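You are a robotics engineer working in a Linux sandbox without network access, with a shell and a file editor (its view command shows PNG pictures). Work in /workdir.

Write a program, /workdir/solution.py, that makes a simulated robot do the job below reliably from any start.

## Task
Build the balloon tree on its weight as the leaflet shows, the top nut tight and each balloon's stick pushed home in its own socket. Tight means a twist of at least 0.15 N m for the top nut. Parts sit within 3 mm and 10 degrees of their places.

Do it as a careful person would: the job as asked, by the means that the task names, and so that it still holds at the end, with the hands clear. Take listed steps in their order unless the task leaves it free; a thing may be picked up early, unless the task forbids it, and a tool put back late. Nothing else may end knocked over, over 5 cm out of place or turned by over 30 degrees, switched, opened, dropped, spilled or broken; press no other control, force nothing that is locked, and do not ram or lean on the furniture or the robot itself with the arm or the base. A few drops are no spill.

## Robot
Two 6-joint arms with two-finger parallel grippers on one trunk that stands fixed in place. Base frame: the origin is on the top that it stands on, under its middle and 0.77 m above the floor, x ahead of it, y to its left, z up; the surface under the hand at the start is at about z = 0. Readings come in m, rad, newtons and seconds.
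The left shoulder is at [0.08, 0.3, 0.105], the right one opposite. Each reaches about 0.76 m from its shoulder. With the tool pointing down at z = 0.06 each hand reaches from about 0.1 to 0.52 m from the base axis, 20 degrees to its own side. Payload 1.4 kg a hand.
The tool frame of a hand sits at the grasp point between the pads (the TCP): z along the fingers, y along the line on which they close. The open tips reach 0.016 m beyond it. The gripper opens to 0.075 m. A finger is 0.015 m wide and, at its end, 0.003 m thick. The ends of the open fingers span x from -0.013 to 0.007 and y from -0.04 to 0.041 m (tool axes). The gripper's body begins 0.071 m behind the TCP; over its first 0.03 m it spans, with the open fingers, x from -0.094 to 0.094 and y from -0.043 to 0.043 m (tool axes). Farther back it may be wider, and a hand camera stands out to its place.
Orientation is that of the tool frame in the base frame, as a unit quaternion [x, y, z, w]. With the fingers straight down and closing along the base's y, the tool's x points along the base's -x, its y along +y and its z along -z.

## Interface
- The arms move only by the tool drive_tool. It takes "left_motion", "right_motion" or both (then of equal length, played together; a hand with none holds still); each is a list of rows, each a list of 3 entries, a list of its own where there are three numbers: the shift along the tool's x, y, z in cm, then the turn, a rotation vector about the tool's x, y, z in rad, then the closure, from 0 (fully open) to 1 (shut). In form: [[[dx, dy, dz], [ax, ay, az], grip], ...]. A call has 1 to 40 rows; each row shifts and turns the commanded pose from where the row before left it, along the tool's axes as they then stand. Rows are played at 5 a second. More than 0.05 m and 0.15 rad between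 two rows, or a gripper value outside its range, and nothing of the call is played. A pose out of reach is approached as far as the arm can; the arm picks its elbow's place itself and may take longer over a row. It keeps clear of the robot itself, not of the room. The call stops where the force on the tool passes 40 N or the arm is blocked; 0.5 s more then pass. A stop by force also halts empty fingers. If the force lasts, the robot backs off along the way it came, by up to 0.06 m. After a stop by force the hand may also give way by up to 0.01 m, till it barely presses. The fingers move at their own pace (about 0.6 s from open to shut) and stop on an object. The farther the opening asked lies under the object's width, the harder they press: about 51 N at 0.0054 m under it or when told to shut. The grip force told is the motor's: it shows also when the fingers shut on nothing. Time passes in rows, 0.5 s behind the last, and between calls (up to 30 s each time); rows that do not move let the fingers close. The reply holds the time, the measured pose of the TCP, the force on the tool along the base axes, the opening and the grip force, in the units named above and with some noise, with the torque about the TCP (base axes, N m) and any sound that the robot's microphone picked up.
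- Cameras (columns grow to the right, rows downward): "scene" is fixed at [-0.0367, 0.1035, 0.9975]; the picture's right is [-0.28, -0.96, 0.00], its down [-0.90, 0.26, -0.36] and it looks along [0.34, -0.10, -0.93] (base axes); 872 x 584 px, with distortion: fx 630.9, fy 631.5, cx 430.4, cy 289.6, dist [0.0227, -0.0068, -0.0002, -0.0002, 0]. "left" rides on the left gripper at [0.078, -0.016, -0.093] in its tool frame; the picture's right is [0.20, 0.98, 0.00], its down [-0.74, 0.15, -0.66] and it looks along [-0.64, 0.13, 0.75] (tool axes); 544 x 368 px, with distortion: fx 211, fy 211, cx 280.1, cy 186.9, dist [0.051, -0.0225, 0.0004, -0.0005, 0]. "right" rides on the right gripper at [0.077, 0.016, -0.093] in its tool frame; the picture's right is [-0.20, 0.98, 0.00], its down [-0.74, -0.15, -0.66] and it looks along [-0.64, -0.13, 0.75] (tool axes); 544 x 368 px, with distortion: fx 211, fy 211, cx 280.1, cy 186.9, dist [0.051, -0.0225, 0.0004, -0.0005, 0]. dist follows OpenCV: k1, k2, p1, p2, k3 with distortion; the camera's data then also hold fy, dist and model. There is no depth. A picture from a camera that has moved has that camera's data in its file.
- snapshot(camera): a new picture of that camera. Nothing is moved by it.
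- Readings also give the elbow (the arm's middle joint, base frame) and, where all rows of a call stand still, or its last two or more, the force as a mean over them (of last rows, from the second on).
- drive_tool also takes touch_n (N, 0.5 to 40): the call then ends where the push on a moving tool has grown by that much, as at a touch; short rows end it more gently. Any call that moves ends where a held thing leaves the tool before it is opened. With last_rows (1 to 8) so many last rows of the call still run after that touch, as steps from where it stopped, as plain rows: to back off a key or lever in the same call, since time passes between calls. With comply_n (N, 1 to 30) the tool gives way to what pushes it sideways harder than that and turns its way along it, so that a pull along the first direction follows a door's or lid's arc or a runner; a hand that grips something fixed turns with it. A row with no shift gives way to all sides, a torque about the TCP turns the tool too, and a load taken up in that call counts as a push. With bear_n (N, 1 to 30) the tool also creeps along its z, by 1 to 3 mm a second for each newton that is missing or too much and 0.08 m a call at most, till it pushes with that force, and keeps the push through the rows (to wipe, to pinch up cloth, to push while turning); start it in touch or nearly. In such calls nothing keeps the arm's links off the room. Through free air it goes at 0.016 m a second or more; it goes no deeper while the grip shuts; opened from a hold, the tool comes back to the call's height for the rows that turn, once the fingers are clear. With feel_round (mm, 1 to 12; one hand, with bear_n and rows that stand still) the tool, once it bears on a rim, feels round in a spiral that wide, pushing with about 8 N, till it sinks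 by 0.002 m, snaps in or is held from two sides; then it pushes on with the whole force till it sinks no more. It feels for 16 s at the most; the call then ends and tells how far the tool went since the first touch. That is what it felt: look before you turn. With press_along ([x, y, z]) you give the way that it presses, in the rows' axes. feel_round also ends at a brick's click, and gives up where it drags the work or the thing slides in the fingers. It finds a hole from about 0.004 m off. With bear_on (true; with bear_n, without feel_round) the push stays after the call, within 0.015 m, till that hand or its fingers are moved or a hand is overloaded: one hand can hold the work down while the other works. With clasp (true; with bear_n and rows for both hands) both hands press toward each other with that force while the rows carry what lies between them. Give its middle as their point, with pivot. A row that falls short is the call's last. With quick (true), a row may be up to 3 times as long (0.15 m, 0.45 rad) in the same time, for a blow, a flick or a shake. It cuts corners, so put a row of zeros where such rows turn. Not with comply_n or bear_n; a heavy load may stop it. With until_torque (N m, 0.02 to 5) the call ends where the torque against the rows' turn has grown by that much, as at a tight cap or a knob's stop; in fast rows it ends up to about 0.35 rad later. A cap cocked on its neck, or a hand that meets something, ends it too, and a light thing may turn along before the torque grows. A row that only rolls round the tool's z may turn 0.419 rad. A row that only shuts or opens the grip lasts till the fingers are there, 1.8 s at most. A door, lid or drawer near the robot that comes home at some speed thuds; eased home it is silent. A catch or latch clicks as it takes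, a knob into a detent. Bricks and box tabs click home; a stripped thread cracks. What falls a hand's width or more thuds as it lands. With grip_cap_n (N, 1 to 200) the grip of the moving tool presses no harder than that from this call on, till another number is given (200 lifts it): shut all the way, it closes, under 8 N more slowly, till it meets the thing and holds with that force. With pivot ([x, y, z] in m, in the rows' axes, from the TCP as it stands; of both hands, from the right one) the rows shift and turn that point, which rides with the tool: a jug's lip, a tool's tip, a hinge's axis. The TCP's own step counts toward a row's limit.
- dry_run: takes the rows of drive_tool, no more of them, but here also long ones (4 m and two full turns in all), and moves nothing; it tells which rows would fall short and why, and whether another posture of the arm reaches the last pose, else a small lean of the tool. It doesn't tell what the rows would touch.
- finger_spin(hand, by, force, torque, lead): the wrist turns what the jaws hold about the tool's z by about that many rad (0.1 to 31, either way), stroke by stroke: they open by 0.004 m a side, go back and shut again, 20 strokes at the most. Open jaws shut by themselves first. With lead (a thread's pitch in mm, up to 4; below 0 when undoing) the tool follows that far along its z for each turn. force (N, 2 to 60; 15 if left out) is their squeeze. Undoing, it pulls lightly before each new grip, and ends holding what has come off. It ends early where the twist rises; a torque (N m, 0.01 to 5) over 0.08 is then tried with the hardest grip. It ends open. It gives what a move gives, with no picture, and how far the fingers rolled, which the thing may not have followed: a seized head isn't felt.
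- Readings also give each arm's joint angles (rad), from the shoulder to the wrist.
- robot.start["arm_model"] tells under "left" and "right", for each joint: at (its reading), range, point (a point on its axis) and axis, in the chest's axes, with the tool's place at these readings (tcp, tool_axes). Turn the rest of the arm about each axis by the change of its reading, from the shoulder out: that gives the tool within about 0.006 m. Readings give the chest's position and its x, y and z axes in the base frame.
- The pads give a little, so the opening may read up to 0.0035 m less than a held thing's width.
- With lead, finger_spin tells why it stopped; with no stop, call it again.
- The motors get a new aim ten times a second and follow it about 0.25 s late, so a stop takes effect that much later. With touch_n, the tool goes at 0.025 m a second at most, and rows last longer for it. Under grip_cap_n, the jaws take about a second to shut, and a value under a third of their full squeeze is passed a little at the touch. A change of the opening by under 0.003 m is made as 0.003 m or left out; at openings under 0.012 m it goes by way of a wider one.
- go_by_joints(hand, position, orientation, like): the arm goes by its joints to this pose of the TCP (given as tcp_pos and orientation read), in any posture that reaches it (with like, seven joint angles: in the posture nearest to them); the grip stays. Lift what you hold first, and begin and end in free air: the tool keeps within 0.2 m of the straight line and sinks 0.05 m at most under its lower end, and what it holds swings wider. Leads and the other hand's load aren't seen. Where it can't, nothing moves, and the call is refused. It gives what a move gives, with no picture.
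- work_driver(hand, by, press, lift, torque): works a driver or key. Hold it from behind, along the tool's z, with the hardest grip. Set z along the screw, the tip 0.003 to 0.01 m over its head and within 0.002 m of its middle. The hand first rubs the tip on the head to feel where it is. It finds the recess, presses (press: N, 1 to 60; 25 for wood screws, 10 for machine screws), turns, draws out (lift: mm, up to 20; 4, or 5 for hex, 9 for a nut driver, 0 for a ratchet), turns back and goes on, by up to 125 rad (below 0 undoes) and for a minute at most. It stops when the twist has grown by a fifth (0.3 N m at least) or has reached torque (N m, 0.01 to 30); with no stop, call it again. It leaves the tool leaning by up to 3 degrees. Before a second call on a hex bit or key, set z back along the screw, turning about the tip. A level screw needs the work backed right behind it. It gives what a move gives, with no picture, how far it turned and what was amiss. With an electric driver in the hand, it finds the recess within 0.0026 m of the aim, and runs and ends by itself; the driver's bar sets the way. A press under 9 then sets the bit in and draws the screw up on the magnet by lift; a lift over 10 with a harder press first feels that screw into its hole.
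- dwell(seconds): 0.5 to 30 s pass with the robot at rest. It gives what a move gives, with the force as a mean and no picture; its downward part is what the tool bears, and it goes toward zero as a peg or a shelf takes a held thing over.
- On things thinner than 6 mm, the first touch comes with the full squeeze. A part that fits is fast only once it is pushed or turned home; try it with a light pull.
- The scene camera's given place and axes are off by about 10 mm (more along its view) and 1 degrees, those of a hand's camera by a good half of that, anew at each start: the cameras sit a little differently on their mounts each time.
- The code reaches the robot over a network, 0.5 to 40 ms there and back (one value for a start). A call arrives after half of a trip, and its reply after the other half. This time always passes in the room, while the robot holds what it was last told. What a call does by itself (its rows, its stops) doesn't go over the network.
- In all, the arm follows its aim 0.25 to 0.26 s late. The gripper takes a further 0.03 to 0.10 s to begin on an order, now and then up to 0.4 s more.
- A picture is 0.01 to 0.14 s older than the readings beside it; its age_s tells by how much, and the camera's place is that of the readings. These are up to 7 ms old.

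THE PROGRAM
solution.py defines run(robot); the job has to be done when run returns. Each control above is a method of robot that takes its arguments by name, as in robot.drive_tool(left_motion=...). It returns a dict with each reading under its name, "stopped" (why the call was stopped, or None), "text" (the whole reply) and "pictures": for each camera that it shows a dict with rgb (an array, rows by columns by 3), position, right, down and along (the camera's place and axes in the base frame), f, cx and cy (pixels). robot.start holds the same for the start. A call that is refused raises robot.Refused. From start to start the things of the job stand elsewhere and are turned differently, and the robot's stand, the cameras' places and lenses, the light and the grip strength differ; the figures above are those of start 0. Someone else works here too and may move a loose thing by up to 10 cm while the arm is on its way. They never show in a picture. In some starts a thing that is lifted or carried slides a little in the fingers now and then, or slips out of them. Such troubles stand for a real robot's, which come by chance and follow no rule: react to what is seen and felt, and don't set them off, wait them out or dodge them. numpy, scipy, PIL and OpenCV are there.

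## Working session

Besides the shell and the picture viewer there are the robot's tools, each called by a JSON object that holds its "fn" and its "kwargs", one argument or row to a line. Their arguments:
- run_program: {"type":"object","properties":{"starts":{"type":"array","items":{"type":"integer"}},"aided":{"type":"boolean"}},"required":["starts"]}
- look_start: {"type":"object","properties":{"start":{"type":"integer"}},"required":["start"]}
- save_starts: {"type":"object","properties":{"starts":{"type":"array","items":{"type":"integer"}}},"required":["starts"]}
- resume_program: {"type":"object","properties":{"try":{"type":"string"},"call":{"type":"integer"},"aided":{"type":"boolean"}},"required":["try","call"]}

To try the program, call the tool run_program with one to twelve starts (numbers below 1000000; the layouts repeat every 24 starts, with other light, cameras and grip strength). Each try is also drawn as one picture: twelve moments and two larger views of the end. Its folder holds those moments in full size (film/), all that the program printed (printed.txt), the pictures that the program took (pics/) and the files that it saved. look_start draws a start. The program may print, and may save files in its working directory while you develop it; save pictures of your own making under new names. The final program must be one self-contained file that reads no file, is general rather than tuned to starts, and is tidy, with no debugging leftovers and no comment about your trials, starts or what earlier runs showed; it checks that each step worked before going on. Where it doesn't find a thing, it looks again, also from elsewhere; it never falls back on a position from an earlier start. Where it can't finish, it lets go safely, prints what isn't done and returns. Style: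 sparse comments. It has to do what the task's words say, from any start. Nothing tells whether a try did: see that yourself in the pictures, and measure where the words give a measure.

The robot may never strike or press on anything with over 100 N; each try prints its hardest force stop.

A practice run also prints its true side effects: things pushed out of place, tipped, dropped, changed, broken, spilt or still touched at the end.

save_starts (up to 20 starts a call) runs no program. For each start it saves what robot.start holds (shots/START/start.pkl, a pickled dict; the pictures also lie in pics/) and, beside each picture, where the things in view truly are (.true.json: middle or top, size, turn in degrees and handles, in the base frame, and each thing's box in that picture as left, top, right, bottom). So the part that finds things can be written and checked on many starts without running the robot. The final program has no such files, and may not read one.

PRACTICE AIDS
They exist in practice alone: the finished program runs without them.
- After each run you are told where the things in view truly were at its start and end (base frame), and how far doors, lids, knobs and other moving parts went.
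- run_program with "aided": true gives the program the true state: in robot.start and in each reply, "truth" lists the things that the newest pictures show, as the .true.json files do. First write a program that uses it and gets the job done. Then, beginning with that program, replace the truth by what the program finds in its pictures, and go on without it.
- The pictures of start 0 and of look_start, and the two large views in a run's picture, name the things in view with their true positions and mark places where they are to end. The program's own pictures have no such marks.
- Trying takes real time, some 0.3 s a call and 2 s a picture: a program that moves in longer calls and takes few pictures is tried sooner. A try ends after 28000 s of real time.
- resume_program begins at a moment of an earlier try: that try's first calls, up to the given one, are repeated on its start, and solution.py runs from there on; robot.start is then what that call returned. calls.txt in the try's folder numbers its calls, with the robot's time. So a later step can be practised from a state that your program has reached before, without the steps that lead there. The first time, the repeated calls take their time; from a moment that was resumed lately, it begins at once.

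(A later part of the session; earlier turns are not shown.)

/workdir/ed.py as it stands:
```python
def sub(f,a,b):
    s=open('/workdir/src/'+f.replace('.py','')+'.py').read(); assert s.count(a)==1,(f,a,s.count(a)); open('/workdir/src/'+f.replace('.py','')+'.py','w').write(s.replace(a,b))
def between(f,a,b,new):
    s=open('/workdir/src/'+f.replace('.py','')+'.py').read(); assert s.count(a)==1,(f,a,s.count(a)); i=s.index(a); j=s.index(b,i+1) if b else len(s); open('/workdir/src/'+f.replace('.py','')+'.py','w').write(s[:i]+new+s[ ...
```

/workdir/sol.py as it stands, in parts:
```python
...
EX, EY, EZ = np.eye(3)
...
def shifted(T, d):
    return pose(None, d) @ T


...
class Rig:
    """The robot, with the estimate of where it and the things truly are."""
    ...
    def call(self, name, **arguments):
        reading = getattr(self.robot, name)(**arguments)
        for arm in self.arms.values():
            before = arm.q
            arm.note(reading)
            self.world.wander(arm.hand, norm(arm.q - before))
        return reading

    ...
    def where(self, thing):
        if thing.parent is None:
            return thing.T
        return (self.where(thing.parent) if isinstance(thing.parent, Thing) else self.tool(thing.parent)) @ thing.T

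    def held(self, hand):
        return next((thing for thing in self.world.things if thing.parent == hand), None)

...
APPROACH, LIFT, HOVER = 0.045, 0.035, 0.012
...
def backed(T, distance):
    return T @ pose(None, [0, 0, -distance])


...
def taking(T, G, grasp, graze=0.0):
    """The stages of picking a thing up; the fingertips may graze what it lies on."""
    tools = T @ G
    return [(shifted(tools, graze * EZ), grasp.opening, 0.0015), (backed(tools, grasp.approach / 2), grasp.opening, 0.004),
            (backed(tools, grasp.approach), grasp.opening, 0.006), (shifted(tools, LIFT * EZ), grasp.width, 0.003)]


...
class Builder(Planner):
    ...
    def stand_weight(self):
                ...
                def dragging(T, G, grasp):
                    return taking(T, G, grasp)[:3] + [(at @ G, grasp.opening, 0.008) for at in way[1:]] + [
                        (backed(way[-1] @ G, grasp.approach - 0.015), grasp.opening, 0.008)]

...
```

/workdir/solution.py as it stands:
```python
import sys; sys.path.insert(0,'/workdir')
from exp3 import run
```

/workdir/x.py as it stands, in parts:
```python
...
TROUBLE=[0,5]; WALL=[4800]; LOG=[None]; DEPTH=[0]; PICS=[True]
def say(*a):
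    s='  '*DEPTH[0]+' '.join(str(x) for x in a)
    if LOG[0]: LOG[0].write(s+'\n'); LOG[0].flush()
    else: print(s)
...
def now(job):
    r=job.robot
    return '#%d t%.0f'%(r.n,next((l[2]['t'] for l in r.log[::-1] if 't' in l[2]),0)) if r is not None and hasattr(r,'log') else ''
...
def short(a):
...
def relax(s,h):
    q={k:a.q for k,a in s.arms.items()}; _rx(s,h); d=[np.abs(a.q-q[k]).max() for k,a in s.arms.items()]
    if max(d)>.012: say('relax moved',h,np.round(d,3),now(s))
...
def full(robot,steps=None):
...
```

```bash
cd /workdir && sed -n 135,182p src/i_plan.py; cat src/l_plan.py
```

```text
    def __init__(self, step, name, kind, T, depth, host=None, rest=0.0):
        self.step, self.name, self.kind, self.T, self.depth, self.host, self.rest = step, name, kind, T, depth, host, rest
        self.body = SHAPES[kind], T

    def putting(self, T, G, grasp):
        tools, free = raised(T, self.rest) @ G, grasp.width + 0.008
        return [(tools, free, 0.002), (raised(T, (self.rest + self.depth) / 2) @ G, grasp.width, 0.003),
                (raised(T, self.depth + HOVER) @ G, grasp.width, 0.006), (backed(tools, 0.03), free, 0.003)]

    def access(self, filled, n=70):
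        """Some ways for a hand to put the part here when those places are filled: (grasp, pose) pairs."""
        bodies, found = [(SHAPES['weight'], np.eye(4))] + [place.body for place in filled], []
        pairs = [(grasp, self.T @ S) for grasp in grasps(self.kind) for S in symmetries(self.kind)]
        for width in {grasp.width for grasp in grasps(self.kind)}:
            group = [pair for pair in pairs if pair[0].width == width]
            group = [group[k] for k in RNG.permutation(len(group))[:900]]
            T, G, fit = np.array([T for _, T in group]), np.array([g.G for g, _ in group]), np.arange(len(group))
            for tools, gap, need in self.putting(T, G, group[0][0]):
                B = tool_beads('left', gap)
                fit = fit[clearance_of(apply(tools[fit], B[:, :3]), B[:, 3], bodies) > need] if len(fit) else fit
            found += [group[k] for k in fit[:n]]
        return found


def leaflet_steps():
    """The places in the order of the leaflet; the weight's front is its -y side."""
    low, high, plug = DECK + SLEEVE, DECK + 2 * SLEEVE + HUB, 0.018

    def on_rod(step, name, kind, bottom, rest=0.0):
        T = pose(None, [0, 0, bottom - SHAPES[kind].corners[:, 2].min()])
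        return Place(step, name, kind, T, ROD_TOP - bottom, rest=rest)

    def balloon(step, name, kind, host, k):
        mouth = host.T @ SOCKETS[host.kind][k]
        return Place(step, name, kind, raised(pose(swing(EZ, mouth[:3, 2]), mouth[:3, 3]), 0.0012 - plug), plug, host)

    four, two = on_rod(3, 'four-socket hub', 'hub4', low), on_rod(5, 'two-socket hub', 'hub2', high)
    return [on_rod(2, 'lower sleeve', 'sleeve', DECK), Place(2, 'bow', 'bow', pose(None, BOW_HOLE), PEG), four,
            on_rod(4, 'upper sleeve', 'sleeve', low + HUB), two, on_rod(6, 'top nut', 'nut', high + HUB, 0.0072),
            Place(7, 'star', 'star', pose(None, [0, 0, high + HUB + NUT - plug]), plug),
            balloon(7, 'right purple heart', 'purple', two, 0), balloon(7, 'left purple heart', 'purple', two, 1),
            balloon(8, 'right teal balloon', 'teal', four, 0), balloon(8, 'left teal balloon', 'teal', four, 1),
            balloon(8, 'left pink heart', 'pink', four, 2), balloon(8, 'right pink heart', 'pink', four, 3)]


PLACES = leaflet_steps()
TOP_NUT = PLACES[5]


# ---------------------------------------------------------------- deciding what to do next

NUT_GRIP = 0.145
EFFORTS = (False, 0, 14), (False, 0.001, 40), (True, 0, 14), (True, 0.002, 40)


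def eases(options):
    return {grasp: ease for grasp, (ease, _) in options.items()}


def over_nut(hand, W, rolls, tilt=0.0):
    """Tool poses that hold the nut from above, rolled clockwise by these angles."""
    spot = apply(W, [[0, 0, NUT_GRIP]])
    outward = heading(spot - BASE * [1, -1 if hand == 'left' else 1, 1])
    return pose(rz(outward) @ ry(PI - tilt) @ rz(rolls), spot)


def footprint_room(Ws, bodies):
    edge = np.linspace(-1, 1, 9)
    P = np.vstack([brick(0.065 * xs, 0.07 * ys, (0.008, 0.03)) for xs, ys in ((edge, edge[::8]), (edge[::8], edge), (edge[2::4], edge[2::4]))])
    return clearance_of(apply(Ws, P), 0, bodies, False)


def tree_bodies(W, filled):
    return [(SHAPES['weight'], W)] + [(shape, W @ T) for shape, T in (place.body for place in filled)]


class Planner(Handler):

    def __init__(self, robot):
        super().__init__(robot)
        self.placed, self.crowding, self.proven = {}, {}, {}
        self.any_spin, self.leeway, self.tries = EFFORTS[0]

    def open_places(self):
        """The places of the first step of the leaflet that isn't done."""
        rest = [place for place in PLACES if place not in self.placed]
        return [place for place in rest if place.step == rest[0].step]

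    def site(self, place):
        """Where a place truly is."""
        if place.host in self.placed:
            return self.where(self.placed[place.host]) @ inv(place.host.T) @ place.T
        return self.weight.T @ place.T

    def put_options(self, hand, place, candidates, but=(), leeway=0.0, filled=()):
        room = self.room(hand, (OTHER[hand], *but), laden=False)
        room.bodies += [(SHAPES[other.kind], self.site(other)) for other in filled]
        poses = self.site(place) @ symmetries(place.kind, self.any_spin and place.kind in SUNK)
        leeway += self.leeway
        if place.kind in BALLOONS:
            others = [(t.shape, self.where(t)) for t in self.parts(BALLOONS) if t not in but and t.parent not in HANDS] + FIXTURES
            P = shape_beads(SHAPES[place.kind])[:, :3]
            poses = poses[np.all([clearance_of(apply(raised(poses, up), P), 0, others) > need - leeway
                                  for up, need in ((0, 0.001), (place.depth + HOVER, 0.006))], 0)]
        return rated(room, poses, candidates, place.putting, leeway) if len(poses) and candidates else {}

    def passing(self, thing, giver, firsts, lasts, tries):
        """A handover from one of the giver's rated grasps to one of the other hand's: (first, second, pose), or None."""
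        for first, second, Ts in islice(self.matches(thing, giver, firsts, lasts), tries):
            T = self.meeting(thing, giver, first, second, Ts)
            if T is not None:
                return first, second, T
        return None

    def passing_back(self, thing, giver, firsts, lasts, tries):
        """The first of two handovers that lead to another of the giver's own grasps."""
        between = {**{grasp: grasp.merit for grasp in grasps(thing.kind)}, **self.proven.get(thing.kind, {})}
        for first, second, Ts in islice(self.matches(thing, giver, firsts, between), 4 * tries):
            if self.passing(thing, OTHER[giver], {second: 0}, lasts, 2):
                T = self.meeting(thing, giver, first, second, Ts)
                if T is not None:
                    self.proven.setdefault(thing.kind, {})[second] = 1
                    return first, second, T
        return None

    def way(self, place, thing, starts, hops, ends):
        """How to get to the place from one of each hand's rated grasps by so many handovers: (worth, hand, grasp, handover)."""
        if hops == 0:
            leeway = 0.003 if thing.parent else 0
            return [(starts[hand][grasp] + ease, hand, grasp, None) for hand in starts
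                    for grasp, ease in eases(self.put_options(hand, place, list(starts[hand]), (thing,), leeway)).items()]
        if hops == 1:
            ends[place, thing] = {hand: eases(self.put_options(hand, place, grasps(thing.kind), (thing,))) for hand in HANDS}
        found = {}
        for hand in starts:
            lasts = ends[place, thing][OTHER[hand] if hops == 1 else hand]
            found[hand] = lasts and (self.passing if hops == 1 else self.passing_back)(thing, hand, starts[hand], lasts, self.tries)
        return [(starts[hand][plan[0]], hand, plan[0], plan[1:]) for hand, plan in found.items() if plan]

    def by_urgency(self, places):
        """The places in groups; those that their neighbours would close in come first."""
        if len(places) < 2 or places[0].kind not in BALLOONS:
            return [places]
        key = tuple(places)
        if key not in self.crowding:
            loose = [thing for thing in self.parts({place.kind for place in places}) if thing.parent is not self.weight]
            self.crowding = {key: {place: sum(max(ease - grasp.merit, 0) for hand in HANDS for grasp, ease in eases(self.put_options(
                hand, place, grasps(place.kind), loose, filled=[other for other in places if other is not place])).items())
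                for place in places}}
        room = self.crowding[key]
        return [[place] for place in sorted(places, key=room.get) if room[place] < 2.5] + [[place for place in places if room[place] >= 2.5]]

    def choose(self, places, things, efforts):
        """The next thing to move: (place, thing, hand, grasp, pose to take it at, handover), or None."""
        self.any_spin, self.leeway, self.tries = EFFORTS[0]
        groups = self.by_urgency(places)
        for self.any_spin, self.leeway, self.tries in efforts:
            options = {thing: {thing.parent: {self.holding(thing.parent): (0, None)}} if thing.parent else
                       {hand: self.take_options(hand, thing, self.leeway) for hand in HANDS} for thing in things}
            starts = {thing: {hand: eases(own) for hand, own in options[thing].items() if own} for thing in things}
            for group in groups:
                ends = {}
                for hops in range(3):
                    plans = [(*plan, place, thing) for place in group for thing in things if thing.kind == place.kind and starts[thing]
                             for plan in self.way(place, thing, starts[thing], hops, ends)]
                    if plans:
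                        _, hand, grasp, handover, place, thing = max(plans, key=lambda plan: plan[0])
                        return place, thing, hand, grasp, options[thing][hand][grasp][1], handover
        return None

    def in_the_way(self, places, things):
        """A loose part that keeps the hands from the things, and how to take it: (part, hand, grasp, pose), or None."""
        middles = np.array([apply(self.where(thing), thing.shape.middle) for thing in things])
        near = sorted((t for t in self.parts() if t.parent is None and t not in things),
                      key=lambda t: norm(apply(t.T, t.shape.middle) - middles).min())[:5]
        for self.ignored in [[t] for t in near] + [near[:n] for n in range(2, len(near) + 1)]:
            helps, parts, self.ignored = self.choose(places, things, EFFORTS[1:2]), self.ignored, []
            found = helps and self.any_take(parts[::-1], 0.001)
            if found:
                return found
        return None

    def any_take(self, parts, leeway):
        """The first of the parts that a hand can take, and how, or None."""
        for part in parts:
            options = [(ease - abs(grasp.G[2, 2]), hand, grasp, T) for hand in HANDS
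                       for grasp, (ease, T) in self.take_options(hand, part, leeway).items()]
            if options:
                return part, *max(options, key=lambda option: option[0])[1:]
        return None

    def putting_ease(self, place, filled, pairs, W):
        """How well a hand gets to the place, by one of these ways, if the weight stands at W."""
        gone = self.parts({other.kind for other in PLACES if other.step <= place.step})
        bodies, found = tree_bodies(W, filled) + self.bodies((*HANDS, *self.tree(), *gone)), [0, 0]
        for width in {grasp.width for grasp, _ in pairs}:
            group = [pair for pair in pairs if pair[0].width == width]
            stages = place.putting(W @ np.array([T for _, T in group]), np.array([grasp.G for grasp, _ in group]), group[0][0])
            for hand in HANDS:
                found += list(ease_of(Room(hand, self.world, bodies, WIDE), stages))
        return np.mean(sorted(found)[-2:])

    def taking_ease(self, thing, W):
        """How well a hand gets to a loose part when its turn comes, if the weight stands at W."""
        step = max(place.step for place in PLACES if place.kind == thing.kind)
        tree = tree_bodies(W, [place for place in PLACES if place.step < step + (thing.kind in BALLOONS)])
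        self.ignored = self.tree() + self.parts()
        options = [ease for hand in HANDS for ease in eases(self.take_options(hand, thing, 0.001, tree)).values()]
        self.ignored = []
        return min(len(options), 8) / 8

    def best_stand(self):
        """Where the weight should stand so that the arms reach all places, and all loose parts."""
        W = self.weight.T
        grid = brick(np.arange(0.18, 0.33, 0.02), np.arange(-0.1, 0.11, 0.02), np.arange(24) * PI / 12)
        around = self.bodies((*HANDS, *self.tree()))
        Ws = pose(rz(grid[:, 2]), grid * [1, 1, 0])
        Ws = np.concatenate([[W], Ws[footprint_room(Ws, around + FIXTURES) > 0.012]])
        rooms = {hand: Room(hand, self.world, [], WIDE) for hand in HANDS}
        nut = np.max([rooms[hand].solve(over_nut(hand, Ws, np.array([-1.5, 0, 1.5])))[1].min(1) for hand in HANDS], 0)
        turn = np.abs(wrap(heading(Ws[:, :3, 0]) - heading(W[:3, 0])))
        worth = 4 * np.minimum(nut - 0.06, 0) - 0.06 * turn - 0.2 * norm(Ws[:, :3, 3] - W[:3, 3])
        near = [t for t in self.parts() if t.parent is None and t.T[2, 2] < 0.95 and abs(t.T[1, 3]) < 0.25]
        rough, cases = worth.copy(), []
        for thing in near:
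            rough -= 4 * np.maximum(0.2 - norm(Ws[:, :2, 3] - thing.T[:2, 3]), 0)
        for k, place in enumerate(PLACES[::-1]):
            earlier = [other for other in PLACES if other.step < place.step]
            mates = [other for other in PLACES if other.step == place.step and other is not place]
            variants = ((earlier + mates, 0), (earlier, 0.5))[:1 + (place.step > 6)]
            cases.append([(place, filled, place.access(filled), toll) for filled, toll in variants])
            alive, gain = np.argsort(-rough)[:max(900 >> k // 2, 120)], -1
            for _, _, pairs, toll in filter(lambda case: case[2], cases[-1]):
                tools = np.array([[raised(T, up) @ grasp.G for up in (0, place.depth + HOVER)] for grasp, T in pairs])
                margins = np.hstack([room.solve(Ws[alive, None, None] @ tools)[1].min(2) for room in rooms.values()])
                gain = np.maximum(gain, np.clip(np.sort(margins, 1)[:, -4:].mean(1) - 0.1, -0.2, 0.2) * (1 - toll) - 0.05 * toll)
            rough[np.setdiff1d(np.arange(len(Ws)), alive)] = -99
            rough[alive] += gain + 3 * np.minimum(gain - 0.05, 0)
        best = []
        for k in [0, *np.argsort(-rough)[:120]]:
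            room = footprint_room(np.array([blend(W, Ws[k], s) for s in np.linspace(0, 1, 12)]), around)
            fresh = all(differ('weight', Ws[k], Ws[other], 0.025, 0.3) for _, other, _ in best)
            if len(best) < 12 and fresh and room.min() > min(room[0] - 0.002, 0.008):
                each = [max(self.putting_ease(*case[:3], Ws[k]) * (1 - case[3]) for case in variants) for variants in cases]
                takes = sum(0.5 * np.sqrt(self.taking_ease(thing, Ws[k])) for thing in near)
                best.append((worth[k] + min(each) + np.mean(each) + takes + 0.05 * (k == 0), k, each))
        self.debug = best, Ws, nut
        return Ws[max(best)[1]]
```

```bash
cd /workdir; cat start0/pics/000_scene.json | head -c 600; ls start0 start0/pics runs/042_start60 | grep -v -E "raw_|look_|ck0"
```

```text
{"position": [-0.0367, 0.1035, 0.9975], "right": [-0.2831, -0.9591, 0.0], "down": [-0.8959, 0.2644, -0.3571], "along": [0.3425, -0.1011, -0.9341], "f": 630.9, "cx": 430.4, "cy": 289.6, "fy": 631.5, "dist": [0.0227, -0.0068, -0.0002, -0.0002, 0], "model": "radial", "age_s": 0.029}runs/042_start60:
calls.txt
ck.txt
ck1014.pkl
ck1033.pkl
ck1054.pkl
ck1084.pkl
ck1102.pkl
ck1122.pkl
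ck1151.pkl
ck1158.pkl
ck1178.pkl
ck1206.pkl
ck1226.pkl
ck1259.pkl
ck1265.pkl
ck1287.pkl
ck1307.pkl
ck1328.pkl
ck1365.pkl
ck1379.pkl
ck1401.pkl
ck1423.pkl
ck1452.pkl
film
film.png
log.txt
moves.pkl
pics
printed.txt
solution.py

start0:
pics

start0/pics:
000_left.json
000_left.png
000_right.json
000_right.png
000_scene.json
000_scene.png
```

```bash
cd /workdir && python - <<'E'
from ed import *
sub('i_plan',"""    return [(shifted(tools, graze * EZ), grasp.opening, 0.0015), (backed(tools, grasp.approach / 2), grasp.opening, 0.004),
            (backed(tools, grasp.approach), grasp.opening, 0.006), (shifted(tools, LIFT * EZ), grasp.width, 0.003)]
""","""    way_in = [(backed(tools, share * grasp.approach), grasp.opening, need) for share, need in ((0.22, 0.003), (0.5, 0.004), (1, 0.006))]
    return [(shifted(tools, graze * EZ), grasp.opening, 0.0015), *way_in, (shifted(tools, LIFT * EZ), grasp.width, 0.003)]
""")
sub('m_build',"taking(T, G, grasp)[:3]","taking(T, G, grasp)[:-1]")
E
grep -n "taking(" src/*.py; cat simall.sh; cat > exp5.py <<'E'
"""full run in which the harness lets a carried part fall, to try the recovery"""
from x import *
PLAN={100:[('sleeve',1),('purple',2)],101:[('bow',1),('pink',1)],102:[('hub4',1),('star',2)],103:[('nut',2),('teal',1)],
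      104:[('hub2',1),('purple',1)],105:[('sleeve',3),('teal',2)],106:[('nut',1),('pink',2)],107:[('bow',2),('star',1)],
      108:[('hub4',2),('teal',3)],109:[('hub2',2),('pink',3)]}
def run(robot):
    S=int(os.getcwd().split('start')[-1]); plan=dict(PLAN.get(S,[])); count={}; rng=np.random.default_rng(S)
    if robot.start['t']>0: plan={}
    _p=Rig.play
    def play(s,h,aims,**o):
        t=s.held(h); by=[f.name for f in traceback.extract_stack(limit=6)]
        if t and t.kind in plan and 'travel' in by and len(aims)>6:
            count[t.kind]=count.get(t.kind,0)+1
            if count[t.kind]==plan[t.kind]:
                k=max(1,int(len(aims)*rng.uniform(.05,.9))); _p(s,h,aims[:k]); a=s.arms[h]; z=[0,0,0]
                say('** DROP',t.kind,'at',short(s.where(t)),now(s))
                s.call('drive_tool',**{h+'_motion':[[z,z,max(0,1-(a.gap+.022)/.075)]]*5}); r=s.call('drive_tool',**{h+'_motion':[[z,z,1.0]]*4})
                s.relax(h); return {**r,'stopped':'lost'}
        return _p(s,h,aims,**o)
    Rig.play=play
    TROUBLE[1]=14; WALL[0]=5000; full(robot)
E
printf "import sys; sys.path.insert(0,'/workdir')\nfrom exp5 import run\n" > solution.py; export OMP_NUM_THREADS=1 OPENBLAS_NUM_THREADS=1; python -c "import dev,exp5"; timeout 500 ./simall.sh 3 2 5 9 12 17 20 2>&1 | tail -12 | cut -c1-200
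```

```text
src/i_plan.py:110:def taking(T, G, grasp, graze=0.0):
src/k_job.py:72:        self.make_room(hand, [tool for tool, _, _ in taking(T, grasp.G, grasp)])
src/m_build.py:31:                    return taking(T, G, grasp)[:-1] + [(at @ G, grasp.opening, 0.008) for at in way[1:]] + [
#!/bin/bash
# simall.sh SEED layouts...
export OMP_NUM_THREADS=1 OPENBLAS_NUM_THREADS=1
S=$1; shift; python -c "import dev"
printf "%s\n" "$@" | xargs -P2 -I{} python sim.py $S {} 2>&1 | sed 's/ sl[LR]//g; s/ the / /g' | cut -c1-${W:-210}
2  [252  28  -9 boR huL huR nuR puR stL h puR teL piR h h piR h h teL |  cpu32
5  [300  80  -15 boR huL huL nuL puL stL h h puR teL h piR h piR h h teL |  cpu43
9  [240 -80  -15 boR huR huR nuR puL h puL h h stL piR piR teL h teR~ |  cpu44
12  [220 -40  -0 boR huL huR nuR puR h stR h puR h piR teL piR h h teL |  cpu36
17  [240  20  0 boR huL h huL nuR puR stL h puR piR h teL h piR h teL |  cpu40
20  [220 -20  -15 boR huR huR nuR puR stL h h puL piR h teL h piR h teL |  cpu48
```

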